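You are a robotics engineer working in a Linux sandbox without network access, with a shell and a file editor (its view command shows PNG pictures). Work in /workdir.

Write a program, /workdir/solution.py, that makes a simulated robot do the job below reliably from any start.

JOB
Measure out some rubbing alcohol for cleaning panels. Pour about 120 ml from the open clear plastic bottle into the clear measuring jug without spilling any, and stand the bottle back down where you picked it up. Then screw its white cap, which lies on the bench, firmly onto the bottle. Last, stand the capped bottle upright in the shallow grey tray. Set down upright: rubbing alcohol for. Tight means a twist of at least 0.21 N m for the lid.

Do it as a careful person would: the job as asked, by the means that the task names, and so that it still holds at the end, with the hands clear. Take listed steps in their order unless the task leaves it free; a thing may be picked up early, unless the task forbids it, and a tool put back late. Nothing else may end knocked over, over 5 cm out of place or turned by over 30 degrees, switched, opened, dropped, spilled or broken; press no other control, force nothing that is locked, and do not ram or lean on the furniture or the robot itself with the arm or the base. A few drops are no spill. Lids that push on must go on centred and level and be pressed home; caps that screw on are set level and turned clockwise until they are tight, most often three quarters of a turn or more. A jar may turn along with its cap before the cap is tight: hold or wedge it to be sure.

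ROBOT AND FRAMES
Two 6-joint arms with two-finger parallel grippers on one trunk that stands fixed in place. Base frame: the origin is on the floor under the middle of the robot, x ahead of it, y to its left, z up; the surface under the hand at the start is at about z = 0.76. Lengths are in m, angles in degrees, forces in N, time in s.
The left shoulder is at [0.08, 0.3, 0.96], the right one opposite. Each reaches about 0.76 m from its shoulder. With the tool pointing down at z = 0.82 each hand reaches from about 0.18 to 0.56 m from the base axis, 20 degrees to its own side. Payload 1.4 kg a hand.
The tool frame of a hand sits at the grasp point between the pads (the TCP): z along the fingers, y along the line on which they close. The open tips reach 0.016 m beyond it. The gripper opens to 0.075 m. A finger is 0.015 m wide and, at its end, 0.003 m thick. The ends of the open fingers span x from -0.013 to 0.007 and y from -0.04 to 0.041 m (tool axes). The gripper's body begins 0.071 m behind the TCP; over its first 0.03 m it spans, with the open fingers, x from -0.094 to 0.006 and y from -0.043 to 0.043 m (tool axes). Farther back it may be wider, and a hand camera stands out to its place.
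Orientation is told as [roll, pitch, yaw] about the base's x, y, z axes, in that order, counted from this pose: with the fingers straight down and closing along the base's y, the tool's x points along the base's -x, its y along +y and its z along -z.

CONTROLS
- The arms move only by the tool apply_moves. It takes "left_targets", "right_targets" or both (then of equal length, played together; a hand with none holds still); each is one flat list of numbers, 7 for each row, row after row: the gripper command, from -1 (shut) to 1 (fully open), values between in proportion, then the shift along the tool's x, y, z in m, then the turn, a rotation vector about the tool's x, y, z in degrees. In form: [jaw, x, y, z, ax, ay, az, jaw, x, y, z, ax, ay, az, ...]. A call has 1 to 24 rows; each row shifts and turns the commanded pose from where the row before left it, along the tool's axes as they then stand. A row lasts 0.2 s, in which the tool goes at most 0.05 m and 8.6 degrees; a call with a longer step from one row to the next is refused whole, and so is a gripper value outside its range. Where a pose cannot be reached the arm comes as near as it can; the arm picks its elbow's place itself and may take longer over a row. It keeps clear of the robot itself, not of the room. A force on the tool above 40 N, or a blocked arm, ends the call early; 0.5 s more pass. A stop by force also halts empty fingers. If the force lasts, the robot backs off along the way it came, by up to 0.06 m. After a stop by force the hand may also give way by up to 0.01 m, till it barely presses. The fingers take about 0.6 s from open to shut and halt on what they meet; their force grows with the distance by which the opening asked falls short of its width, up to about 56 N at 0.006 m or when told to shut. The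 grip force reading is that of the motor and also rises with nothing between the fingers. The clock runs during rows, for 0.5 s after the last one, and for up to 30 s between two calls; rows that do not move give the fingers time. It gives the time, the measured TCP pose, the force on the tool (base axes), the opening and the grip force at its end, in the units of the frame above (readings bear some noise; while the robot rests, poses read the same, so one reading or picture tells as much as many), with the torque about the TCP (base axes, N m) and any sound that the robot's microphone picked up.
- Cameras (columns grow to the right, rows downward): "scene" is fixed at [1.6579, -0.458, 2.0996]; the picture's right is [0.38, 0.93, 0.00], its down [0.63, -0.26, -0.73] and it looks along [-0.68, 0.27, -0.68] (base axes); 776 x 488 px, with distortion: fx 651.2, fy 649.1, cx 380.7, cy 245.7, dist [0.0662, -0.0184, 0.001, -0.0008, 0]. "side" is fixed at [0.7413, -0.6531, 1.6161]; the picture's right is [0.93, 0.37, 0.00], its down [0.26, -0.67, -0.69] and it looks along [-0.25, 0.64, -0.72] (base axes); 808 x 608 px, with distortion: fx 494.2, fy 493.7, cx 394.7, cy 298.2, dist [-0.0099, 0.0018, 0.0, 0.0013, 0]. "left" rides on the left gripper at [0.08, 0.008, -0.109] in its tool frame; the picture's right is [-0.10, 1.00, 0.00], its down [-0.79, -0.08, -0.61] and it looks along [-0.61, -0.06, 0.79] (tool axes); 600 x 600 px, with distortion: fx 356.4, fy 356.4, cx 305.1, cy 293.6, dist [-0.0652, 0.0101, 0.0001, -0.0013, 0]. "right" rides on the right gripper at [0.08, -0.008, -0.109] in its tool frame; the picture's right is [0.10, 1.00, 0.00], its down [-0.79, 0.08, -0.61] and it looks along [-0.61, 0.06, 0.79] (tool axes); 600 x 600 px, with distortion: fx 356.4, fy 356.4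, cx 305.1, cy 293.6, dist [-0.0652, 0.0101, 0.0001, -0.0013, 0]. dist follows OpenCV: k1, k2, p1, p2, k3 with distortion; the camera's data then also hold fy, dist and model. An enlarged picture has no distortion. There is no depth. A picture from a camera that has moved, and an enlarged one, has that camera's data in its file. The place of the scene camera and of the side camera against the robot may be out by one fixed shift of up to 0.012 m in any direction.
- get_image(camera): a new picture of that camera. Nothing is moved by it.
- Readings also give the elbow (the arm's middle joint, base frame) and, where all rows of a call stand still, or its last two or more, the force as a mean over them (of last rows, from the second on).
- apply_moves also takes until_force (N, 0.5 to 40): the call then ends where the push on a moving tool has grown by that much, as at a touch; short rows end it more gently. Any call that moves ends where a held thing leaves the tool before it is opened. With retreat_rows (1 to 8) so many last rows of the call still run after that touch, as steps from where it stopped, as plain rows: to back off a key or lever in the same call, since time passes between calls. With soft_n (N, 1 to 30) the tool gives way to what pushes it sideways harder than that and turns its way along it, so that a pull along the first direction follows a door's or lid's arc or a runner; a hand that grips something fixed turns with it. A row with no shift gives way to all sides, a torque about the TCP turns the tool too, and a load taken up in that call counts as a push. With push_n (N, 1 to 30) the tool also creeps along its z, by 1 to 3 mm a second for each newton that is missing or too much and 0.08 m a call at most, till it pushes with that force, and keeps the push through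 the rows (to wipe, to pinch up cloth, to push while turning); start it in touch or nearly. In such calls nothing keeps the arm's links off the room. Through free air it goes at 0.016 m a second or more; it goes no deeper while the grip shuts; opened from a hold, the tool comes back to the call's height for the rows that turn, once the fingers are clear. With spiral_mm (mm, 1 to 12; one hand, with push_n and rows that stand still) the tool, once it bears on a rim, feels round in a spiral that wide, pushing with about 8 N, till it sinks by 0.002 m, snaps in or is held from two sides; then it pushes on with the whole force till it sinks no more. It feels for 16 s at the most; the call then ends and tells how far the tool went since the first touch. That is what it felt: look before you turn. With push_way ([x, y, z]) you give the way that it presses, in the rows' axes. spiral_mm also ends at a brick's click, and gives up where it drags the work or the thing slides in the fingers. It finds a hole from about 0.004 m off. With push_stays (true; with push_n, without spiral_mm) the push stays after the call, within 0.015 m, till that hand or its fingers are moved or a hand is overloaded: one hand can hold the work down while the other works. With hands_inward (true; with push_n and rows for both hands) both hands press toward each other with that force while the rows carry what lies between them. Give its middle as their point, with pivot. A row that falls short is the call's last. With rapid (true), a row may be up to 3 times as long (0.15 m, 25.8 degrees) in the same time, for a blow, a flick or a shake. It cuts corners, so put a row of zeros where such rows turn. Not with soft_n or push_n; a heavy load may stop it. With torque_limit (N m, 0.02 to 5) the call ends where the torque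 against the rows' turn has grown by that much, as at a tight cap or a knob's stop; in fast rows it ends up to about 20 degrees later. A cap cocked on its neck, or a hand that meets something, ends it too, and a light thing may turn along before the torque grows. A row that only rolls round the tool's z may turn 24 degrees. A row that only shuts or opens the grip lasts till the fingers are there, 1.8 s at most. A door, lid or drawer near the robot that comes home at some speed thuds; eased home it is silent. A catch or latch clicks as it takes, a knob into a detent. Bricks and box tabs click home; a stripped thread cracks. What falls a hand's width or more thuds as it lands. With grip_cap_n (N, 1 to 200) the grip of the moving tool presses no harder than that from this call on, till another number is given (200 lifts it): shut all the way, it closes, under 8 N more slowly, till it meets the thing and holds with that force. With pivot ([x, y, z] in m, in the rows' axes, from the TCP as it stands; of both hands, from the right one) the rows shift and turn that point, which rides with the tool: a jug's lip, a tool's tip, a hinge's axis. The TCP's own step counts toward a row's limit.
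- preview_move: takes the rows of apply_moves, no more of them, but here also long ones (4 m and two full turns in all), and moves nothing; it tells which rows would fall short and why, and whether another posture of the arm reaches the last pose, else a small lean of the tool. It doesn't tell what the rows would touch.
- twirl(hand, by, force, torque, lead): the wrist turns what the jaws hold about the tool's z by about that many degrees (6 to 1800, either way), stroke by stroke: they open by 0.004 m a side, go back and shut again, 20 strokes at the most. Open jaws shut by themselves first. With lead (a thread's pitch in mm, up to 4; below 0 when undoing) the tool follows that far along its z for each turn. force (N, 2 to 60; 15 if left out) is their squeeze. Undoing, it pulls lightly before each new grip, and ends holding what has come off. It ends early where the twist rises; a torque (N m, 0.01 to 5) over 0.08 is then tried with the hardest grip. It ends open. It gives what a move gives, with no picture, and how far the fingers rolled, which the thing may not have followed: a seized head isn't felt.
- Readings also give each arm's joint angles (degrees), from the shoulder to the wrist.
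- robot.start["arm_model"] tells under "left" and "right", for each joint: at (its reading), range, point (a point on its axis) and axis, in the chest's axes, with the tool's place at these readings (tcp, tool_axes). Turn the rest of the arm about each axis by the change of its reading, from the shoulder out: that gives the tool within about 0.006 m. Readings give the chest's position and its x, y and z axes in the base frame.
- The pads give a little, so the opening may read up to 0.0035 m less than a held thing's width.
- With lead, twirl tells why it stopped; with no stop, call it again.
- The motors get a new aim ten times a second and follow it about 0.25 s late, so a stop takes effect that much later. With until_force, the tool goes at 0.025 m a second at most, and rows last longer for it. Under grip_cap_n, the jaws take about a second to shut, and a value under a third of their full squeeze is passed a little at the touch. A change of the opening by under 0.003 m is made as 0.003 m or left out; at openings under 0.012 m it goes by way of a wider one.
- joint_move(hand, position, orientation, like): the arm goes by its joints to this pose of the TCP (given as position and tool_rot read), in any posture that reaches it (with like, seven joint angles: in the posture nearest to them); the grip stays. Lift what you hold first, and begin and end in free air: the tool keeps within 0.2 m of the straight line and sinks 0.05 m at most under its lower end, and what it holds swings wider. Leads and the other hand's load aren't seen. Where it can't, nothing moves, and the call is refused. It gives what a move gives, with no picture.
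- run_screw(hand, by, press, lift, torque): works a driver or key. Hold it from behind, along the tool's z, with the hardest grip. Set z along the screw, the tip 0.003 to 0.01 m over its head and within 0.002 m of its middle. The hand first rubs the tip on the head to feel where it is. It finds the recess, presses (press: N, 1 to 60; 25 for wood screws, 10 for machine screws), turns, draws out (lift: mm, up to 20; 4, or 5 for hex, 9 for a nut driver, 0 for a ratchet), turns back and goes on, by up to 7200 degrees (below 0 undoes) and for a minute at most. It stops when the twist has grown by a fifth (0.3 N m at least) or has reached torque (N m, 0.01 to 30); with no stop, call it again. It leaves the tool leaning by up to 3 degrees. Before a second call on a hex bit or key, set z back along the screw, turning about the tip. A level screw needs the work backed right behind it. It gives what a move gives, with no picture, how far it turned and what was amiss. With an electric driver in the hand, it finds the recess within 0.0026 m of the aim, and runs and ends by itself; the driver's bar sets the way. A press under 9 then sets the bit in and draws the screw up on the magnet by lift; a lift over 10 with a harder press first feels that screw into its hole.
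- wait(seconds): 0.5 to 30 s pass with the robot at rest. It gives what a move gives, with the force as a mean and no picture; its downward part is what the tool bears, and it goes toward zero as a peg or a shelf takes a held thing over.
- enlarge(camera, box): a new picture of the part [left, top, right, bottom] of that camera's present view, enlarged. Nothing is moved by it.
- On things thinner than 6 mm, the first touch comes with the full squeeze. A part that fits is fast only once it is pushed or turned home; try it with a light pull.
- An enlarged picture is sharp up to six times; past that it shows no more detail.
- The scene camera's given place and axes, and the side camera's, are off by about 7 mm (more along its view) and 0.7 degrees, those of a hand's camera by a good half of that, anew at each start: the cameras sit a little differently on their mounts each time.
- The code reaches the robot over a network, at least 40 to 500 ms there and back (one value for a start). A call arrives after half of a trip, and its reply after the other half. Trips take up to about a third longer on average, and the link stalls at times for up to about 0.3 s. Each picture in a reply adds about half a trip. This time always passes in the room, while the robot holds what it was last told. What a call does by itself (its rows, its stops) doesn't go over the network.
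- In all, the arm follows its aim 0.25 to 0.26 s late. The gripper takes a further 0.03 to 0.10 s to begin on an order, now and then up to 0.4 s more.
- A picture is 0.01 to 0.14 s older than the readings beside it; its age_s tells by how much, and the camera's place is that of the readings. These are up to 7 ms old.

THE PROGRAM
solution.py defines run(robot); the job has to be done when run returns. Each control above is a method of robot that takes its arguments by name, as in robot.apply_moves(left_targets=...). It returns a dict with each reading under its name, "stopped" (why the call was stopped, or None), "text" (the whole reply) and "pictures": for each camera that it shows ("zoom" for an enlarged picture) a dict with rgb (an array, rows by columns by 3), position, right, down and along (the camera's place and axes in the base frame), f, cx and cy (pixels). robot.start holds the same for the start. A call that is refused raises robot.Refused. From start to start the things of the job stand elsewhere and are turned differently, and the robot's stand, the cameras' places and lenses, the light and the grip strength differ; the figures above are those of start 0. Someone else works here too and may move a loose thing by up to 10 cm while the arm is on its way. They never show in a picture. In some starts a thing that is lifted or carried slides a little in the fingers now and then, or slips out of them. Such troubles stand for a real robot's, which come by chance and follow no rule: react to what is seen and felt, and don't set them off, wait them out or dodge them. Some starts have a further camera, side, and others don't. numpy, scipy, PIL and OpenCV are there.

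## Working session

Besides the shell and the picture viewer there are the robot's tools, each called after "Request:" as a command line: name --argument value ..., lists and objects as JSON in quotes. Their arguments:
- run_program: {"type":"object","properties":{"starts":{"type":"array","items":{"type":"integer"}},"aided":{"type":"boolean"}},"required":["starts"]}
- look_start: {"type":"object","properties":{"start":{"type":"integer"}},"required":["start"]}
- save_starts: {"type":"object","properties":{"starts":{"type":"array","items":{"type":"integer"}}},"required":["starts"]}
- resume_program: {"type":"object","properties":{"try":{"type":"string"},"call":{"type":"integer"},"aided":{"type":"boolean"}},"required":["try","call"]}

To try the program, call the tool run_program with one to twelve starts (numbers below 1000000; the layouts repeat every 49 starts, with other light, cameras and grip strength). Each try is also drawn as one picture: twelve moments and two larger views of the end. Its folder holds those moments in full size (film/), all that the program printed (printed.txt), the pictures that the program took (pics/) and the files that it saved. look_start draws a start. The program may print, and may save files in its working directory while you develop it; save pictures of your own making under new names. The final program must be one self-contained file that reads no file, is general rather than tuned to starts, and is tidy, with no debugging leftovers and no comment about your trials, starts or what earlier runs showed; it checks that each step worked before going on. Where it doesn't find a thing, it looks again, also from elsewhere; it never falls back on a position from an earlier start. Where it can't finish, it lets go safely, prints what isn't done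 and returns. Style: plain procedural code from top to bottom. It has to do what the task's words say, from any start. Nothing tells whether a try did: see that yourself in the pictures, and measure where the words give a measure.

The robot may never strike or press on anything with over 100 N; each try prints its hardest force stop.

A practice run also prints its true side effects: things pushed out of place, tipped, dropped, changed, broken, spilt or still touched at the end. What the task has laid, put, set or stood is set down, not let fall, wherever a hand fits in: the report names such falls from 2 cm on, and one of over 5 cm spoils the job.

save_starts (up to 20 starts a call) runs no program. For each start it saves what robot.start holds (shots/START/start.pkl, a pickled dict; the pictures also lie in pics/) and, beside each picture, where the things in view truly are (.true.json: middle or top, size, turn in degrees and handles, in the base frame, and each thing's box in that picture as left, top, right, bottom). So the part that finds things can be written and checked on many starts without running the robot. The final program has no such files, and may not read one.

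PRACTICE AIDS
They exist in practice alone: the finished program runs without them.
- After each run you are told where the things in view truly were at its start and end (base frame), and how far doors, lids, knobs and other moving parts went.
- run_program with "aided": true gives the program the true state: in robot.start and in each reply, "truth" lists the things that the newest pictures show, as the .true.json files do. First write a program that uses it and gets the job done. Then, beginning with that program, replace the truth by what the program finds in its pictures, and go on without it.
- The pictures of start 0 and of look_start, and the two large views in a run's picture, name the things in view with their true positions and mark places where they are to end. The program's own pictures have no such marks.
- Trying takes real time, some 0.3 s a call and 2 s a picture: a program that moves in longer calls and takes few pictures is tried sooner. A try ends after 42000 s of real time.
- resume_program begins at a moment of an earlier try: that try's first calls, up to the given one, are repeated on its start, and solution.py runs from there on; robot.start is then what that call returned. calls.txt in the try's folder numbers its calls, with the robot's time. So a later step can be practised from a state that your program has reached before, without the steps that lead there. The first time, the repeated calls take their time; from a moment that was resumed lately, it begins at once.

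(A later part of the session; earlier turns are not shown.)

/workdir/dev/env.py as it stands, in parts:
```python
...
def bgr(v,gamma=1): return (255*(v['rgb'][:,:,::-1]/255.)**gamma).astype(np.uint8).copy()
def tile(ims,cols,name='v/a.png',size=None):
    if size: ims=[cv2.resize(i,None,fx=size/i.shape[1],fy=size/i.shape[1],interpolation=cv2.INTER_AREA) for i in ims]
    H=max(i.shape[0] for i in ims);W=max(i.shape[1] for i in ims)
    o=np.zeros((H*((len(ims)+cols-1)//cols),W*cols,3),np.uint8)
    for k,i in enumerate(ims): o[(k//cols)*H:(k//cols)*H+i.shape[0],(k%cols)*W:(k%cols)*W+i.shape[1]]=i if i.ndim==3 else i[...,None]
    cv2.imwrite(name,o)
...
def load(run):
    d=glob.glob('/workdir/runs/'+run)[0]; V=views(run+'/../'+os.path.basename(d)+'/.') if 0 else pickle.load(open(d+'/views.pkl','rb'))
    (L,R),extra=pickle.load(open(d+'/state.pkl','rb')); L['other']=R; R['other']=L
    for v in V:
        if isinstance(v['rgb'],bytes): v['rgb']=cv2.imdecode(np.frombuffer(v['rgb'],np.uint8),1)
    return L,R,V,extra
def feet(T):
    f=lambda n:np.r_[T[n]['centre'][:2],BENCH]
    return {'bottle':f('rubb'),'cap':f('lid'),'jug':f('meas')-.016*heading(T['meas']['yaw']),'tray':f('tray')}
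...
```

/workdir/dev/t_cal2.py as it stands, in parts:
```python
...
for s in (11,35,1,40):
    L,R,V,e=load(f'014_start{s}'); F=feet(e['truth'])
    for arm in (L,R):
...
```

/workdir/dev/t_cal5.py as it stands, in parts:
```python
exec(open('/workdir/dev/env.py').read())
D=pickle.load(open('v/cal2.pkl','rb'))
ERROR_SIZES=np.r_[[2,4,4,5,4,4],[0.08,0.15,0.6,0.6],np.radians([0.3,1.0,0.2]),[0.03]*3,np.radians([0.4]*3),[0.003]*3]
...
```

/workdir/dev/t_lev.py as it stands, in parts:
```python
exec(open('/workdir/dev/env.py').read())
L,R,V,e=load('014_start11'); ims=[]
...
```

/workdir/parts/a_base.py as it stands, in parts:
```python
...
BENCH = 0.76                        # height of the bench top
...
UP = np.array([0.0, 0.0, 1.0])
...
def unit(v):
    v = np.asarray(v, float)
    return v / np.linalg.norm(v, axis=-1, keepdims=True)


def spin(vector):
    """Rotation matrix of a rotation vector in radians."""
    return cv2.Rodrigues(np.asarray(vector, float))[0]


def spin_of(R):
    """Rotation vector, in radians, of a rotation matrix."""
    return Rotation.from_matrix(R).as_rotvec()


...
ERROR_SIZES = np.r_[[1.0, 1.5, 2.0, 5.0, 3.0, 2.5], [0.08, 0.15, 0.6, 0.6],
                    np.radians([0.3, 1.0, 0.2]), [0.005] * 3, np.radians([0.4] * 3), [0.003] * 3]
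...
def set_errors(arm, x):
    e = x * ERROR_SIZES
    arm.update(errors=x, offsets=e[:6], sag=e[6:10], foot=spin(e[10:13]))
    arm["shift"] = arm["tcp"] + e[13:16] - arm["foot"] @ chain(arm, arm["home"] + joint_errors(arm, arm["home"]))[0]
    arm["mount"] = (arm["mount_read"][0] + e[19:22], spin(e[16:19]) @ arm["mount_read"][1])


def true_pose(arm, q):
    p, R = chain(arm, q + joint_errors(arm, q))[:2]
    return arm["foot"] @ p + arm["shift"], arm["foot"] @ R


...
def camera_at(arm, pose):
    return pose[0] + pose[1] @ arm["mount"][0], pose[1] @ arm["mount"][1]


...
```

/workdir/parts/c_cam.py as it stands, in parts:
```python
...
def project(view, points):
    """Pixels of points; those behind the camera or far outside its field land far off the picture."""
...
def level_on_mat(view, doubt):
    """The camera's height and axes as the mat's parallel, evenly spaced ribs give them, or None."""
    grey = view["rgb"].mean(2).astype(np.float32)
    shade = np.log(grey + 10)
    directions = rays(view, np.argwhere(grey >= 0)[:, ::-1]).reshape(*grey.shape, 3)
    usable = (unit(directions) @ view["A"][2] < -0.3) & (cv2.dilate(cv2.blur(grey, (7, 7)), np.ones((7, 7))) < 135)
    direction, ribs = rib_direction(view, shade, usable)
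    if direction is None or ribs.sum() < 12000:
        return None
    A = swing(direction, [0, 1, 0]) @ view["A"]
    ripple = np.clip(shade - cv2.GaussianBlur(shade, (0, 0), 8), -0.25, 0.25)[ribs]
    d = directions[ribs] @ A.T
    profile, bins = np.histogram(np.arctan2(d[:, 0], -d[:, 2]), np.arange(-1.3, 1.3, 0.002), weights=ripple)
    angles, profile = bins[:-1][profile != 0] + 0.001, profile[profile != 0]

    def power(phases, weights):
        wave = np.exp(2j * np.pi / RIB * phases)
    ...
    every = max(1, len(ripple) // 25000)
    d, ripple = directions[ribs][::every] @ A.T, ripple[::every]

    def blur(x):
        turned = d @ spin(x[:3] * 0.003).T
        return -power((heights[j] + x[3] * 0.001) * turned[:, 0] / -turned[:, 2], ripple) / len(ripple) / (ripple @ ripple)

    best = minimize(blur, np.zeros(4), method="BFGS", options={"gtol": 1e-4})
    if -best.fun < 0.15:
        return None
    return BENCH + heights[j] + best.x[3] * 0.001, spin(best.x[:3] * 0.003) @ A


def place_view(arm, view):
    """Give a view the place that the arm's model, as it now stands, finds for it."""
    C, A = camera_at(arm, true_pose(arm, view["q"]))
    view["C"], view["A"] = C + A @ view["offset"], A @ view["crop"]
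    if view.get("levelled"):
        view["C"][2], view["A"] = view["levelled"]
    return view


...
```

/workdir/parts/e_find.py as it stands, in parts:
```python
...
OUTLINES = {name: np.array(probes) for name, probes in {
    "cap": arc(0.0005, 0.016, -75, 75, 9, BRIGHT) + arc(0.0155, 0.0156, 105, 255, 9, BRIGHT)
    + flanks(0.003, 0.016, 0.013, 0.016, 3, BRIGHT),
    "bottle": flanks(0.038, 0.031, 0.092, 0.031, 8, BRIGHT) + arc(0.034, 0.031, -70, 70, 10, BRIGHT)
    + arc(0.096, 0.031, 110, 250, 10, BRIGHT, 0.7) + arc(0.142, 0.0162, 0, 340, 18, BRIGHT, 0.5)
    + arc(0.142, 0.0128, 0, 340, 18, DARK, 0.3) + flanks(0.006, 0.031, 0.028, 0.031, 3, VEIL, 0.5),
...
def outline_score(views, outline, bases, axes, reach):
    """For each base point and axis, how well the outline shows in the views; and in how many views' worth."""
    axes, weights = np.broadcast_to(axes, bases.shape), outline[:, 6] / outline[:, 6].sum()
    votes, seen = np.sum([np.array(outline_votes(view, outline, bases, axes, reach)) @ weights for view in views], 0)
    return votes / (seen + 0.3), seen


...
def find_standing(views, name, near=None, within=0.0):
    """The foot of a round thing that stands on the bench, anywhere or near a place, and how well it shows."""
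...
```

View /workdir/v/a.png

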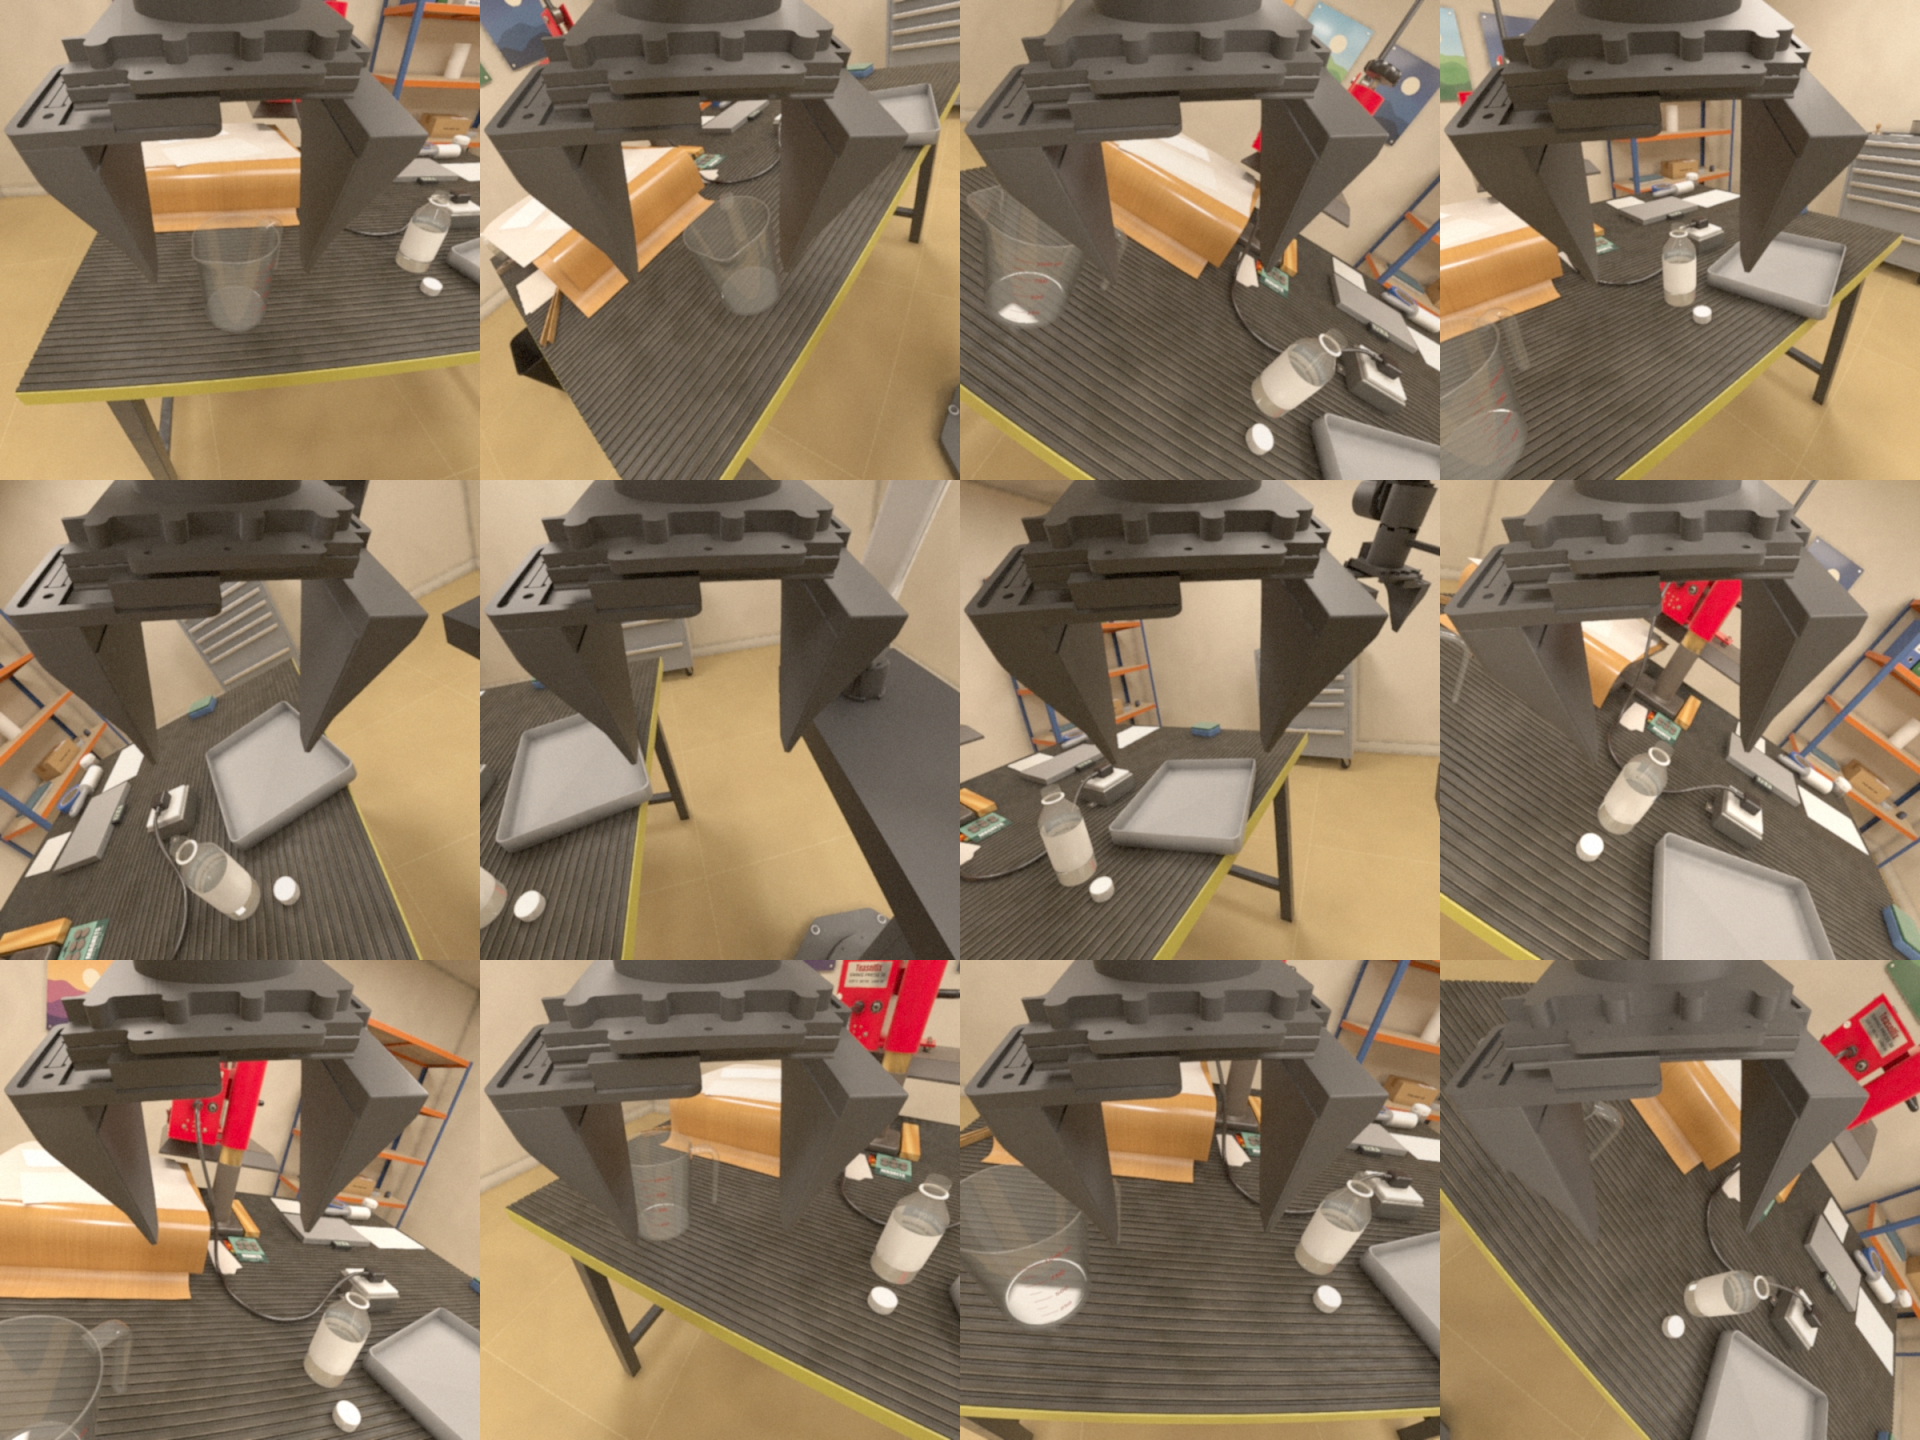

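```bash
cd /workdir && cat > dev/t_lev2.py <<'EOF'
exec(open('/workdir/dev/env.py').read())
src=open('parts/c_cam.py').read()
src=src.replace("if direction is None or ribs.sum() < 12000:\n        return None","if direction is None or ribs.sum() < 3000:\n        return None")
src=src.replace("    if -best.fun < 0.15:\n        return None\n    return BENCH + heights[j] + best.x[3] * 0.001, spin(best.x[:3] * 0.003) @ A",
"""    h=heights[j]; X,Y=(h*d[:,:2]/-d[:,2:]).T
    G=np.c_[X*Y/h,-h-X*X/h,-Y,X/h,np.ones(len(X))]*np.abs(ripple)[:,None]
    cov=np.linalg.inv(G.T@G/(ripple@ripple))[:4,:4]
    return BENCH + heights[j] + best.x[3] * 0.001, spin(best.x[:3] * 0.003) @ A, cov, ribs.sum(), -best.fun""")
exec(src)
D=pickle.load(open('v/cal2.pkl','rb')); out={}
for s in (11,35,1,40):
    L,R,V,e=load(f'014_start{s}'); F=feet(e['truth'])
    for arm in (L,R):
        obs=[]
        for v in V:
            if v['hand']!=arm['hand']: continue
            v['levelled']=None; place_view(arm,v); l=level_on_mat(v,4.0); sight=None
            if outline_score([v],OUTLINES['cap'],F['cap'][None],UP,.002)[1][0]>.6:
                p,sc=find_standing([v],'cap',F['cap'],0.04)
                if sc>.4: sight=unit((p+.008*UP-v['C'])@v['A'])
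            obs.append((v['q'],l,sight))
        out[s,arm['hand']]=({k:x for k,x in arm.items() if k!='other'},obs,F['cap']+.008*UP)
pickle.dump(out,open('v/cal3.pkl','wb'))
EOF
time python3 dev/t_lev2.py
cat > dev/t_cal6.py <<'EOF'
exec(open('/workdir/dev/env.py').read())
D=pickle.load(open('v/cal3.pkl','rb'))
S=float(sys.argv[1])
for k,(arm,obs,cap) in D.items():
    W=[None if l is None else np.linalg.inv(np.linalg.cholesky(l[2]*S**2+np.diag([np.radians(.1)**2]*3+[.0005**2]))) for q,l,s in obs]
    def res(x):
        set_errors(arm,x); rows=[];raw=[]
        for (q,l,s),w in zip(obs,W):
            C,A=camera_at(arm,true_pose(arm,q)); r=np.zeros(4) if l is None else np.r_[spin_of(l[1]@A.T),l[0]-C[2]]
            rows.append(np.r_[r if l is None else w@r, np.zeros(3) if s is None else np.cross(A@s,cap-C)/.001]); raw.append(r)
        return np.array(rows),np.array(raw)
    f=lambda r:r/(1+(r*r).sum(1,keepdims=True)/16)**.25
    x=least_squares(lambda x:(lambda r:np.r_[x,f(r[:,:4]).ravel(),f(r[:,4:]).ravel()])(res(x)[0]),np.zeros(22),max_nfev=15).x
    r,raw=res(x); e=x*ERROR_SIZES
    print(k,'off',e[:6].round(1),'sag',e[6:10].round(2),'foot',np.degrees(e[10:13]).round(1),'tcp',(e[13:16]*1000).round(),'mnt',(e[19:]*1000).round(),'rms',np.sqrt((r**2).mean(0)).round(1))
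    if k[0]==11 or k==(35,'right'):
      for (q,l,s),ri,rw in zip(obs,r,raw):
        if l is not None: print('    ',l[3],'%.2f'%l[4],'sd',(np.sqrt(np.diag(l[2]))*S*[57,57,57,1000]).round(2),'raw',(rw*[57,57,57,1000]).round(1),'w',ri.round(1))
EOF
python3 dev/t_cal6.py 0.0001
```

```text
(11, 'left') off [-0.4  0.5  2.   3.  -1.5 -0.1] sag [ 0.05 -0.26  1.    0.62] foot [-0.1 -1.9  0. ] tcp [-1. -2. -4.] mnt [-1. -1.  4.] rms [2.6 7.6 3.1 5.4 0.7 1.  0.9]
     29868 0.14 sd [0.15 0.19 0.12 2.29] raw [ -0.3  -5.4  -0.3 -60.2] w [ -1.6 -25.1  -1.6  -8.4  -0.2  -0.4   0.3]
     18084 0.15 sd [0.19 0.21 0.09 2.08] raw [ -0.1  -1.9  -0.2 -20.1] w [-0.7 -8.3 -1.1 -4.4  0.   0.   0. ]
     34926 0.22 sd [0.14 0.15 0.15 1.49] raw [0.3 0.  0.3 1. ] w [ 1.7  1.1  0.7  1.3  0.6 -0.9  0.9]
     22563 0.17 sd [0.2  0.24 0.12 2.64] raw [  0.1  -1.1   0.2 -12.5] w [ 0.4 -4.5  1.7 -2.7  0.2 -1.5  1.5]
     6258 0.24 sd [0.11 0.07 0.07 0.99] raw [-0.4 -0.2  0.  -4.2] w [-2.8 -1.4  0.9 -2.5 -0.6 -0.4 -0. ]
     8206 0.19 sd [0.05 0.03 0.04 0.34] raw [ 0.5 -0.6  0.1 -4.9] w [ 4.5 -6.1  1.4 -9.2  1.  -2.1  1.7]
     10101 0.19 sd [0.3  0.28 0.19 3.44] raw [ -2.6  -1.2  -3.1 -22.9] w [ -8.4  -2.  -12.9  -1.7  -1.2   0.9  -1.8]
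     31971 0.37 sd [0.15 0.25 0.16 2.44] raw [0.2 0.3 0.1 4.4] w [ 1.3  1.5 -0.9  1.5 -0.6 -0.1 -0.5]
     17214 0.37 sd [0.19 0.34 0.18 3.46] raw [-0.   0.8 -0.1  7.5] w [-0.2  2.1 -0.4  0.6  0.6  0.6 -0.2]
     29535 0.12 sd [0.18 0.19 0.12 2.08] raw [ -0.1  -2.1  -0.1 -26.2] w [-0.6 -9.7 -0.3 -7.9 -0.3  0.7 -0.5]
     46208 0.16 sd [0.1  0.11 0.07 0.95] raw [ 0.2 -0.  -0.   1.2] w [ 1.1 -0.  -0.8  1.7 -0.1  0.3 -0.3]
     16071 0.13 sd [0.08 0.16 0.08 1.51] raw [ -0.7  -1.4  -0.5 -16.4] w [-5.2 -8.2 -2.  -7.2  0.4  1.3 -0.4]
     20355 0.35 sd [0.1  0.16 0.1  1.76] raw [-0.1  0.8  0.   9.1] w [-0.6  4.4  0.2  2.4  0.9 -1.4  1. ]
     33880 0.15 sd [0.16 0.21 0.12 2.25] raw [ -0.1  -0.9   0.  -12.1] w [-0.5 -3.9  0.4 -4.  -0.1 -0.7  0. ]
     18084 0.28 sd [0.05 0.04 0.03 0.35] raw [ 0.   0.2 -0.   0.6] w [ 0.1  1.5 -0.5  0.9 -1.6  0.9 -1. ]
     9516 0.23 sd [0.1  0.09 0.03 0.69] raw [-0.2  0.2  0.1  1.7] w [-1.2  1.1  0.5  2.2  1.1  0.1  0.3]
     30826 0.31 sd [0.13 0.13 0.1  0.81] raw [0.1 0.1 0.  1.4] w [ 0.3  0.6  0.1  1.5  0.3  0.5 -0.7]
     24639 0.14 sd [0.17 0.21 0.11 2.15] raw [ -0.4  -1.9  -0.3 -21.5] w [-2.2 -7.9 -1.  -6.3 -0.3 -0.7  0.1]
     5988 0.32 sd [0.14 0.12 0.08 1.4 ] raw [0.2 0.7 0.4 6.3] w [ 1.4  4.7  3.   0.8 -0.1  1.9 -0.5]
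     10698 0.31 sd [0.07 0.04 0.05 0.67] raw [-0.   0.6  0.1  5.6] w [-0.2  5.9  0.7  6.4  0.4  0.3  0. ]
     17408 0.11 sd [0.09 0.13 0.07 1.59] raw [ -0.3  -2.2  -0.5 -31.3] w [ -2.5 -15.7  -5.3 -15.7  -1.    0.8  -1.4]
     40044 0.33 sd [0.12 0.15 0.16 1.68] raw [0.2 0.7 0.3 7.7] w [ 1.1  4.6  1.3  2.7 -0.5 -0.1 -0.4]
     18453 0.22 sd [0.22 0.18 0.13 1.68] raw [ 0.5 -0.2  0.5 -1.6] w [ 2.  -0.9  2.9 -0.9  1.1 -1.5  1.7]
     29343 0.16 sd [0.26 0.38 0.23 3.67] raw [  0.2  -2.5  -0.1 -26.2] w [ 0.6 -6.4 -1.1 -3.4 -0.2 -0.1 -0.1]
(11, 'right') off [-0.3  0.   1.  -0.8 -0.9 -0.6] sag [0.07 0.05 0.29 0.75] foot [-0.1 -1.6 -0. ] tcp [-2.  1. -0.] mnt [-4. -4. -1.] rms [0.7 1.9 1.1 1.7 0.7 0.4 0.5]
     57072 0.22 sd [0.05 0.11 0.06 1.62] raw [ 0.   0.6 -0.1  9. ] w [ 0.1  3.9 -1.   3.6 -0.1 -0.5 -0.4]
     44687 0.25 sd [0.07 0.09 0.06 1.25] raw [ 0.1 -0.1  0.2 -2.7] w [ 1.2 -0.4  1.2 -1.8  0.   0.   0. ]
     56443 0.33 sd [0.12 0.15 0.16 1.71] raw [-0.  -0.2  0.  -0.4] w [-0.1 -0.9  0.4  0.7 -1.5 -0.5 -1.1]
     49152 0.20 sd [0.08 0.12 0.08 1.67] raw [-0.  -0.1 -0.2 -0.8] w [-0.2 -0.5 -1.5 -0.5 -1.3 -0.5 -1.4]
     36318 0.18 sd [0.09 0.04 0.03 0.58] raw [-0.1  0.1  0.   0.7] w [-0.7  0.7  0.5  0.7  0.5 -0.2 -0. ]
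     36039 0.26 sd [0.12 0.12 0.07 1.44] raw [-0.   0.1 -0.1  1.5] w [-0.3  0.8 -0.8  0.4 -0.8 -0.2 -0.3]
     39118 0.23 sd [0.08 0.04 0.04 0.49] raw [-0.2  0.3  0.   0.7] w [-1.2  2.1  0.2  0.4  0.1 -0.2 -0.1]
     48800 0.25 sd [0.08 0.15 0.08 2.13] raw [-0.1  0.5  0.1  7.8] w [-1.   2.6  1.   2.4 -0.1 -0.2 -0.2]
     41775 0.20 sd [0.09 0.14 0.09 2.09] raw [ 0.1 -0.2 -0.1 -2.5] w [ 1.  -0.6 -1.3 -0.7 -0.1 -0.5 -0.4]
     43742 0.28 sd [0.13 0.16 0.17 2.13] raw [ 0.1 -0.1  0.  -0.6] w [ 0.4 -0.4 -0.1 -0.1  0.2  0.1  0.1]
     59178 0.26 sd [0.1  0.14 0.12 1.66] raw [0.  0.  0.1 1. ] w [ 0.3  0.2  0.9  1.  -0.3  0.3 -0.1]
     50973 0.29 sd [0.2  0.21 0.19 2.25] raw [-0.1 -0.2 -0.  -1.8] w [-0.3 -0.7  0.2 -0.2 -0.   0.4 -0.1]
     46128 0.24 sd [0.18 0.19 0.11 2.01] raw [-0.3 -0.2 -0.1  0.4] w [-1.4 -1.   0.3  1.2  0.3 -0.4  0.1]
     55631 0.21 sd [0.1  0.13 0.09 1.82] raw [ 0.   0.1 -0.1  0.5] w [ 0.2  0.8 -1.  -0.4 -0.2 -0.  -0.2]
     53139 0.18 sd [0.07 0.1  0.06 0.96] raw [ 0.1 -0.2  0.1 -2.5] w [ 0.9 -1.3  0.9 -1.6  1.8  0.6  1. ]
     27177 0.33 sd [0.1  0.09 0.1  1.12] raw [-0.1  0.1  0.2  0.6] w [-1.1  0.6  1.9  0.1  1.3  0.8  0.9]
     47034 0.18 sd [0.11 0.07 0.08 1.03] raw [ 0.  -0.2 -0.1 -2.5] w [ 0.3 -1.5 -1.5 -2.6 -0.3  0.1 -0.2]
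     39675 0.25 sd [0.09 0.11 0.07 1.  ] raw [ 0.   0.   0.1 -0.7] w [ 0.3  0.2  0.6 -0.8  1.   0.1  0.5]
     39740 0.36 sd [0.14 0.14 0.15 1.84] raw [ 0.1  0.2 -0.1  2.5] w [ 0.4  1.2 -1.   0.8 -0.2 -0.  -0.1]
     44899 0.26 sd [0.06 0.05 0.05 0.72] raw [-0.1 -0.1  0.2 -0.5] w [-0.9 -0.5  1.8 -0.6  0.9  1.   0.6]
     75280 0.26 sd [0.09 0.12 0.09 1.01] raw [ 0.1 -0.1  0.2 -0.1] w [ 0.5 -0.9  1.5  0.8  0.5  0.5  0.4]
     62423 0.26 sd [0.06 0.11 0.07 1.12] raw [ 0.1  0.2 -0.2  2.3] w [ 0.7  1.4 -1.5  1.4 -0.4 -0.3 -0.4]
     47970 0.20 sd [0.07 0.06 0.06 0.63] raw [-0.  -0.2 -0.1 -2.6] w [-0.1 -1.7 -0.8 -3.4  0.   0.1  0. ]
     35514 0.26 sd [0.13 0.14 0.18 2.13] raw [ 0.1  1.1  0.1 17.1] w [ 0.8  6.4 -0.5  4.5 -0.1  0.1 -0.1]
(35, 'left') off [ 0.1 -0.   1.  -2.2 -0.  -1.8] sag [0.05 0.06 0.16 0.6 ] foot [ 0. -1. -0.] tcp [-1.  2.  0.] mnt [-1.  1.  3.] rms [1.  2.1 1.5 1.9 0.8 0.5 0.7]
(35, 'right') off [ 0.1  0.2  2.4  0.2 -0.6  1.5] sag [ 0.05 -0.16  0.45  0.71] foot [ 0.1 -2.   0. ] tcp [-1.  3. -3.] mnt [-4. -3. -1.] rms [2.7 4.  1.5 4.4 0.7 0.8 0.6]
     25752 0.14 sd [0.14 0.18 0.14 1.92] raw [  0.2  -1.2   0.  -10.3] w [ 1.1 -6.6 -2.6 -3.3 -0.7 -0.4 -0.8]
     23571 0.23 sd [0.1  0.1  0.09 1.15] raw [ 0.   0.1  0.1 -2.2] w [ 0.1  0.5  0.7 -2.6 -0.5  1.6  1.7]
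     30255 0.29 sd [0.16 0.04 0.16 0.67] raw [-0.3  0.3 -0.3  3.5] w [-1.7  2.7 -0.6  4.3  0.   0.   0. ]
     30547 0.18 sd [0.11 0.11 0.07 1.24] raw [-0.4 -1.3 -0.3 -7.9] w [ -2.5 -10.5  -3.3  -3.7  -1.4  -0.8  -1.2]
     21321 0.25 sd [0.11 0.09 0.07 0.89] raw [0.2 0.  0.3 1.9] w [1.1 0.1 2.2 2.  0.9 1.5 0.3]
     22410 0.23 sd [0.09 0.05 0.04 0.45] raw [ 0.3  0.1 -0.2  1.5] w [ 2.1  1.9 -1.9  3.1 -0.6 -1.5 -1.1]
     33208 0.35 sd [0.1  0.05 0.04 0.7 ] raw [-0.1  0.5 -0.2  2.2] w [-0.4  4.3 -2.   3.2 -0.6 -0.2 -0. ]
     28535 0.20 sd [0.1  0.12 0.1  1.07] raw [ 0.  -0.2 -0.  -3.7] w [ 0.2 -1.1 -0.4 -3.2  0.3 -0.4  0.1]
     44280 0.24 sd [0.08 0.14 0.06 1.14] raw [-0.2 -0.1  0.1  1.8] w [-1.4 -0.4  0.8  2.1 -0.  -0.  -0. ]
     31410 0.23 sd [0.09 0.12 0.09 0.98] raw [-0.1 -0.2  0.1 -2.6] w [-0.9 -1.4  1.  -2.   1.5  0.6  1.2]
     28743 0.13 sd [0.09 0.1  0.06 1.17] raw [-0.1 -0.6  0.2 -6.7] w [-0.8 -4.6  2.  -3.7  0.7 -0.   0.4]
     37653 0.36 sd [0.08 0.17 0.1  2.22] raw [-0.1  0.3  0.2  6.4] w [-0.4  1.6  1.8  2.8  0.5 -0.7  0.1]
     31459 0.09 sd [0.1  0.24 0.1  2.38] raw [  1.4  -0.5   0.6 -16.9] w [ 10.2  -2.8  -0.7 -11.1  -0.1  -0.8  -0.4]
     16116 0.20 sd [0.08 0.08 0.08 0.77] raw [ 0.2 -0.8 -0.1 -7.1] w [ 1.6 -6.4 -1.1 -5.6 -0.1 -0.2 -0. ]
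     33245 0.29 sd [0.08 0.08 0.04 0.76] raw [ 0.   1.  -0.   2.6] w [ 0.3  7.9  0.9  4.9  1.1 -0.2  0. ]
     25809 0.28 sd [0.11 0.14 0.1  1.5 ] raw [-0.  -0.1  0.2  1.4] w [-0.2 -0.6  1.9  2.2 -0.2  0.9  0.6]
     34326 0.31 sd [0.11 0.16 0.1  1.37] raw [ 0.2 -0.2  0.1 -1.3] w [ 1.1 -0.7 -0.1  0.  -1.3  0.  -0.5]
     21108 0.31 sd [0.29 0.27 0.24 2.42] raw [ 0.   0.4 -0.   3.8] w [ 0.   1.4 -0.2  0.7  0.2  0.6  0. ]
     30369 0.17 sd [0.09 0.07 0.05 0.48] raw [ 0.  -0.  -0.  -0.4] w [ 0.2 -0.1 -0.4 -0.6  0.1 -1.2 -0.4]
     37155 0.14 sd [0.08 0.11 0.08 1.55] raw [  0.3  -1.    0.1 -14.9] w [ 2.7 -6.2 -1.  -6.5 -0.  -0.2 -0.1]
     36792 0.09 sd [0.08 0.18 0.1  1.77] raw [ 0.8  0.3  0.6 -8.2] w [ 6.3  1.4  1.9 -9.5 -0.4  0.1 -0.3]
     33300 0.33 sd [0.15 0.14 0.12 1.65] raw [-0.1  0.4 -0.2  4.4] w [-0.5  2.  -1.2  1.8  0.3 -0.4 -0.1]
     36547 0.29 sd [0.07 0.04 0.04 0.44] raw [-0.   0.3  0.   2.3] w [-0.1  2.7  0.4  3.   0.4  1.   0.5]
     25967 0.26 sd [0.1  0.09 0.06 0.85] raw [ 0.  -0.2  0.1 -4. ] w [ 0.3 -1.7  0.8 -4.2  0.1  0.7  0.2]
(1, 'left') off [ 0.3 -0.3  0.6  0.6  1.1  8.3] sag [0.06 0.04 0.32 1.08] foot [-0.  -1.3 -0. ] tcp [-1. -2.  1.] mnt [-1.  1.  5.] rms [1.  1.3 1.1 0.8 0.8 0.5 0.6]
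(1, 'right') off [-0.1  0.6  0.6 -0.9 -0.5  0.3] sag [0.04 0.02 0.25 0.57] foot [-0.1 -1.4 -0. ] tcp [ 1. -1. -0.] mnt [-3.  0.  6.] rms [1.2 1.5 1.3 0.7 0.7 0.6 0.6]
(40, 'left') off [ 0.4  0.2  0.5 -4.3  1.3  0.7] sag [0.02 0.02 0.24 0.67] foot [-0.2 -1.  -0. ] tcp [-0. -0.  0.] mnt [ 8. -1. -5.] rms [1.3 3.4 1.5 4.1 0.6 0.5 0.5]
(40, 'right') off [-0.5  0.7  0.5  1.  -1.7 -2.8] sag [0.04 0.05 0.36 0.7 ] foot [-0.1 -1.6 -0. ] tcp [-1. -0. -1.] mnt [3. 3. 1.] rms [0.8 2.4 1.3 3.2 0.8 0.6 0.6]
real	1m11.368s
user	2m14.900s
sys	0m0.918s
```

```bash
cd /workdir && cat > dev/t_lev3.py <<'EOF'
exec(open('/workdir/dev/env.py').read())
ims=[]
for s,hand,idx in ((1,'right',[24,26,31,33,34]),(11,'left',[0,3,7,10,23]),(35,'right',[24,27,30,35,38])):
    L,R,V,e=load(f'014_start{s}'); F=feet(e['truth']); arm=L if hand=='left' else R
    for i in idx:
        v=V[i]; v['levelled']=None; place_view(arm,v)
        g=np.mgrid[-.14:.3:.001,-.2:.3:.001]; P=np.stack([g[0],g[1]*(1 if hand=='left' else -1),0*g[0]],-1)+F['cap']
        uv=project(v,P).astype(np.float32); im=cv2.remap(bgr(v),uv,None,cv2.INTER_CUBIC)
        ims.append(np.clip(im*2.,0,255).astype(np.uint8))
tile(ims,5,size=390)
EOF
python3 dev/t_lev3.py
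```

```text
(no output)
```

View /workdir/v/a.png

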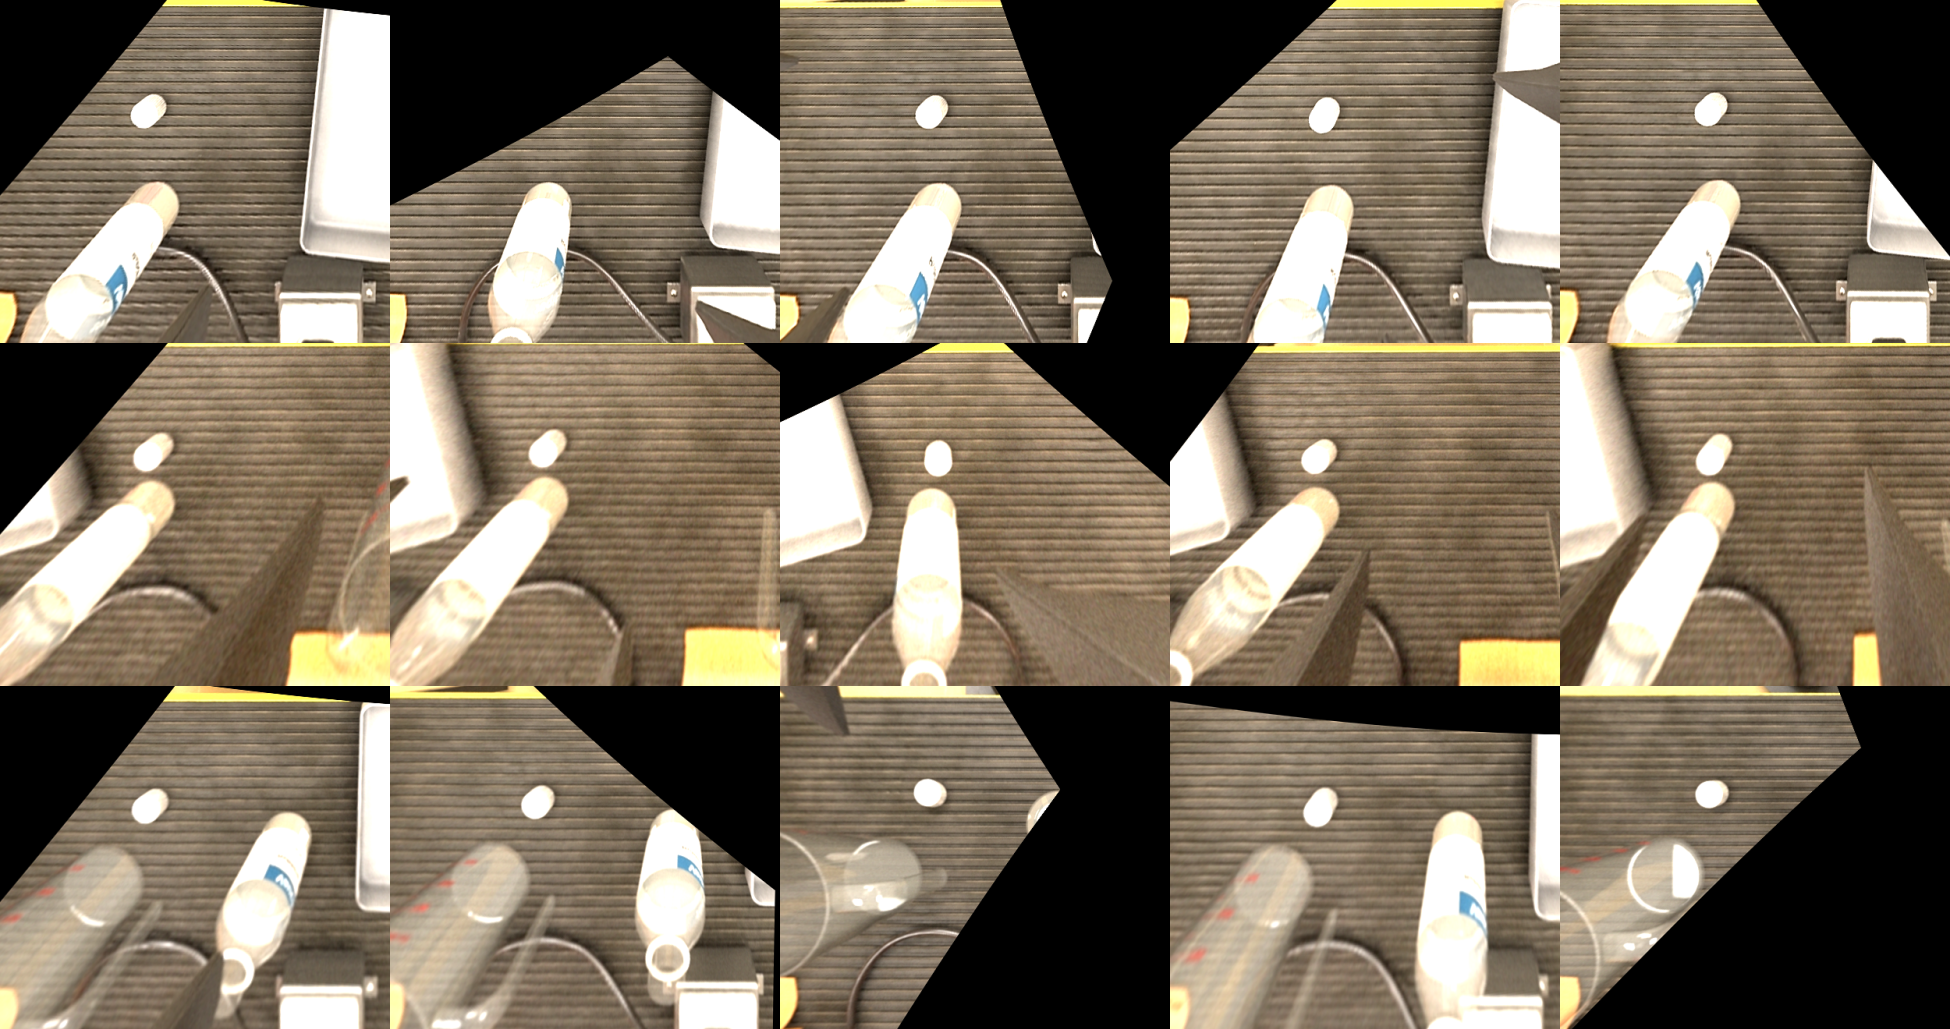

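```bash
cd /workdir && cat > dev/t_cal7.py <<'EOF'
exec(open('/workdir/dev/env.py').read())
D=pickle.load(open('v/cal3.pkl','rb'))
def fit(arm,obs,cap,S,free,mean=np.zeros(22),use=True):
    W=[None if l is None or l[4]<.15 or l[3]<9000 else np.linalg.inv(np.linalg.cholesky(l[2]*S**2*np.outer([.4,1,.4,1],[.4,1,.4,1])+np.diag([np.radians(.1)**2]*3+[.0005**2]))) for q,l,s in obs]
    def res(x):
        set_errors(arm,x[:22]); rows=[]; c=cap+(np.r_[x[22:]*.05,0] if free else 0)
        for (q,l,s),w in zip(obs,W):
            C,A=camera_at(arm,true_pose(arm,q))
            rows.append(np.r_[np.zeros(4) if w is None else w@np.r_[spin_of(l[1]@A.T),l[0]-C[2]], np.zeros(3) if s is None or not use else np.cross(A@s,c-C)/.001])
        return np.array(rows)
    f=lambda r:r/(1+(r*r).sum(1,keepdims=True)/9)**.25
    x=least_squares(lambda x:(lambda r:np.r_[x-np.r_[mean,0,0],f(r[:,:4]).ravel(),f(r[:,4:]).ravel()])(res(x)),np.zeros(24),max_nfev=15).x
    return x,res(x)
if __name__=='__main__':
  for S in (.0003,.0006):
    for k,(arm,obs,cap) in D.items():
        x,r=fit(arm,obs,cap,S,False); e=x[:22]*ERROR_SIZES
        print(k,'off',e[:6].round(1),'sag',e[6:10].round(2),'foot',np.degrees(e[10:13]).round(1),'tcp',(e[13:16]*1000).round(),'mnt',np.degrees(e[16:19]).round(1),(e[19:]*1000).round(),'rms',np.sqrt((r**2).mean(0)).round(1),flush=True)
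EOF
python3 dev/t_cal7.py
```

```text
(11, 'left') off [-0.4  0.8  0.3  3.7 -1.5 -0. ] sag [ 0.03 -0.04  0.42  0.04] foot [ 0.  -1.5  0. ] tcp [-0. -2. -3.] mnt [ 0.3 -0.   0. ] [-0. -1.  0.] rms [1.5 1.  2.8 1.4 0.7 0.8 0.8]
(11, 'right') off [-0.3 -0.1  1.1 -0.8 -0.9 -0.7] sag [0.07 0.04 0.29 0.63] foot [-0.2 -1.5 -0. ] tcp [-1.  1. -0.] mnt [0.1 0.1 0.2] [-4. -4. -1.] rms [0.7 0.8 1.  0.6 0.7 0.4 0.5]
(35, 'left') off [ 0.1 -0.1  1.2 -2.2 -0.  -1.8] sag [0.05 0.02 0.27 0.66] foot [ 0. -1. -0.] tcp [-1.  1.  1.] mnt [-0.5  0.5  0. ] [-1.  1.  3.] rms [0.9 1.1 1.5 1.4 0.8 0.5 0.7]
(35, 'right') off [-0.   0.4  1.4  0.3 -0.6  1.4] sag [ 0.06 -0.01  0.21  0.49] foot [ 0.  -1.7  0. ] tcp [-1.  2. -3.] mnt [-0.   0.   0.2] [-4. -3. -2.] rms [0.9 1.9 1.1 1.2 0.6 0.6 0.6]
(1, 'left') off [ 0.4 -0.3  0.6  0.6  1.2  8.3] sag [0.06 0.05 0.3  0.98] foot [-0.  -1.3 -0. ] tcp [-0. -2.  1.] mnt [ 0.2  0.  -0.3] [-1.  1.  4.] rms [0.9 0.7 1.1 0.5 0.8 0.5 0.6]
(1, 'right') off [-0.1  0.3  0.7 -0.9 -0.5  0.3] sag [0.05 0.04 0.18 0.56] foot [-0.2 -1.4 -0. ] tcp [ 0. -0. -0.] mnt [ 0.2 -0.1 -0. ] [-3.  0.  6.] rms [0.6 0.3 1.2 0.4 0.7 0.6 0.6]
(40, 'left') off [ 0.4 -0.1  0.3 -4.2  1.3  0.7] sag [0.03 0.06 0.21 0.76] foot [-0.2 -0.8 -0. ] tcp [ 0. -1.  1.] mnt [0.1 0.1 0.1] [ 8. -1. -5.] rms [1.  1.9 1.4 2.1 0.6 0.5 0.5]
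(40, 'right') off [-0.4  0.2  0.9  0.9 -1.6 -2.8] sag [0.06 0.03 0.36 0.7 ] foot [-0.1 -1.6 -0. ] tcp [-1.  0. -1.] mnt [ 0.1  0.2 -0.2] [3. 3. 1.] rms [0.7 1.3 1.2 1.4 0.8 0.5 0.7]
(11, 'left') off [-0.3  1.   0.1  3.7 -1.5 -0. ] sag [ 0.03 -0.02  0.39  0.05] foot [ 0.  -1.5  0. ] tcp [-0. -2. -3.] mnt [ 0.3 -0.   0. ] [ 0. -1.  0.] rms [0.8 0.5 2.3 1.3 0.6 0.8 0.8]
(11, 'right') off [-0.3 -0.2  1.  -0.8 -0.9 -0.7] sag [0.07 0.05 0.26 0.62] foot [-0.2 -1.5 -0. ] tcp [-1.  1. -0.] mnt [0.1 0.1 0.2] [-4. -5. -1.] rms [0.4 0.4 0.9 0.5 0.7 0.4 0.5]
(35, 'left') off [ 0.1 -0.1  1.1 -2.1 -0.  -1.8] sag [0.04 0.02 0.26 0.65] foot [ 0. -1. -0.] tcp [-1.  1.  1.] mnt [-0.5  0.5  0. ] [-1.  1.  3.] rms [0.5 0.6 1.1 1.1 0.8 0.5 0.7]
(35, 'right') off [-0.   0.4  1.2  0.3 -0.6  1.4] sag [0.05 0.01 0.14 0.45] foot [ 0.  -1.6 -0. ] tcp [-1.  2. -2.] mnt [-0.   0.   0.2] [-4. -3. -2.] rms [0.5 1.1 0.8 0.9 0.6 0.6 0.6]
(1, 'left') off [ 0.4 -0.3  0.5  0.7  1.2  8.3] sag [0.05 0.05 0.24 0.85] foot [ 0.  -1.2 -0. ] tcp [-0. -2.  1.] mnt [ 0.2  0.  -0.3] [-1.  1.  4.] rms [0.6 0.5 0.8 0.5 0.8 0.5 0.6]
(1, 'right') off [-0.1  0.2  0.7 -0.9 -0.5  0.3] sag [0.05 0.04 0.14 0.53] foot [-0.2 -1.3 -0. ] tcp [ 0. -0. -0.] mnt [ 0.2 -0.1 -0. ] [-3.  0.  6.] rms [0.4 0.2 1.  0.3 0.7 0.6 0.6]
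(40, 'left') off [ 0.4 -0.2  0.2 -4.1  1.3  0.8] sag [0.03 0.06 0.15 0.7 ] foot [-0.1 -0.7 -0. ] tcp [ 0. -1.  1.] mnt [0.1 0.1 0. ] [ 8. -1. -5.] rms [0.6 1.1 1.1 1.5 0.6 0.5 0.5]
(40, 'right') off [-0.4  0.1  1.   1.  -1.6 -2.7] sag [0.06 0.03 0.32 0.7 ] foot [-0.1 -1.6 -0. ] tcp [-1.  1. -1.] mnt [ 0.1  0.2 -0.2] [3. 2. 1.] rms [0.4 0.7 1.1 1.  0.8 0.5 0.7]
```

```bash
cd /workdir && cat > dev/t_cal8.py <<'EOF'
__name__='x'
exec(open('/workdir/dev/t_cal7.py').read())
ERROR_SIZES=np.r_[[.4,.5,.6,3,2,4],[.02,.04,.12,.3],np.radians([.15,.35,.1]),[.002]*3,np.radians([.3]*3),[.0035]*3]
mean=np.r_[[0,0,.7,0,0,0],[.05,.03,.25,.6],np.radians([0,-1.3,0]),[0]*9]/ERROR_SIZES
for k,(arm,obs,cap) in D.items():
    x,r=fit(arm,obs,cap,.0005,False,mean); ref=[true_pose(arm,o[0]) for o in obs]; refc=[camera_at(arm,p) for p in ref]; out=str(k)
    for n,use in ((0,False),(4,False),(4,True),(8,False),(8,True)):
        if n: x,r=fit(arm,obs[:n],cap,.0005,True,mean,use)
        else: set_errors(arm,mean)
        P=[true_pose(arm,o[0]) for o in obs]
        e=np.array([np.r_[(a[0]-b[0])*1000,np.degrees(np.linalg.norm(spin_of(a[1]@b[1].T)))] for a,b in zip(P,ref)])
        ce=[]
        for p,o in zip(P,obs):
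            if o[2] is not None:
                C,A=camera_at(arm,p); d=A@o[2]; ce.append(np.linalg.norm(C+d*(cap[2]-C[2])/d[2]-cap)*1000)
        out+=' | %s cap %.1f'%(np.sqrt((e**2).mean(0)).round(1),np.median(ce))
    print(out,flush=True)
EOF
python3 dev/t_cal8.py
```

```text
(11, 'left') | [ 3.7  5.9 10.7  3.8] cap 34.6 | [0.8 1.9 1.4 0.4] cap 4.1 | [1.3 3.1 0.8 0.2] cap 4.2 | [0.8 3.5 0.9 0.4] cap 3.9 | [1.5 1.2 0.3 0.2] cap 1.8
(11, 'right') | [1.7 1.8 1.2 0.9] cap 7.6 | [0.7 1.3 0.7 0.2] cap 4.1 | [1.1 1.5 0.6 0.3] cap 1.9 | [0.7 1.2 0.9 0.1] cap 4.1 | [1.  1.3 0.5 0.1] cap 2.4
(35, 'left') | [1.8 3.2 4.5 2.5] cap 13.6 | [0.7 0.7 1.7 0.4] cap 2.8 | [0.7 1.3 1.3 0.3] cap 1.5 | [0.3 1.  1.5 0.3] cap 1.2 | [0.4 1.7 1.5 0.3] cap 1.5
(35, 'right') | [0.8 1.  3.3 1.7] cap 5.7 | [0.9 3.1 1.2 0.4] cap 4.7 | [1.  3.4 0.9 0.5] cap 4.1 | [1.  2.9 1.2 0.3] cap 3.9 | [1.5 1.9 0.4 0.3] cap 3.4
(1, 'left') | [4.  4.  2.3 8.2] cap 22.0 | [2.2 2.1 1.2 0.3] cap 1.8 | [2.3 2.2 1.3 0.3] cap 2.0 | [0.8 2.1 1.4 0.1] cap 2.6 | [1.  1.8 1.4 0.1] cap 3.0
(1, 'right') | [0.8 1.7 1.5 0.7] cap 8.0 | [0.6 1.1 1.2 0.3] cap 5.4 | [0.2 0.4 1.1 0.2] cap 2.0 | [0.9 0.7 1.6 0.1] cap 5.5 | [0.6 0.7 1.3 0.1] cap 1.3
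(40, 'left') | [ 5.3  8.3 10.6  4.4] cap 27.8 | [0.5 0.6 0.7 0.2] cap 9.5 | [1.  0.7 0.7 0.3] cap 5.5 | [0.4 1.2 0.9 0.2] cap 9.0 | [0.8 0.8 0.9 0.2] cap 2.0
(40, 'right') | [1.8 1.8 3.9 3.1] cap 20.2 | [0.8 1.6 0.6 0.4] cap 4.1 | [1.4 1.5 0.6 0.4] cap 2.0 | [1.1 0.9 0.3 0.1] cap 3.2 | [1.2 1.1 0.3 0.1] cap 1.9
```

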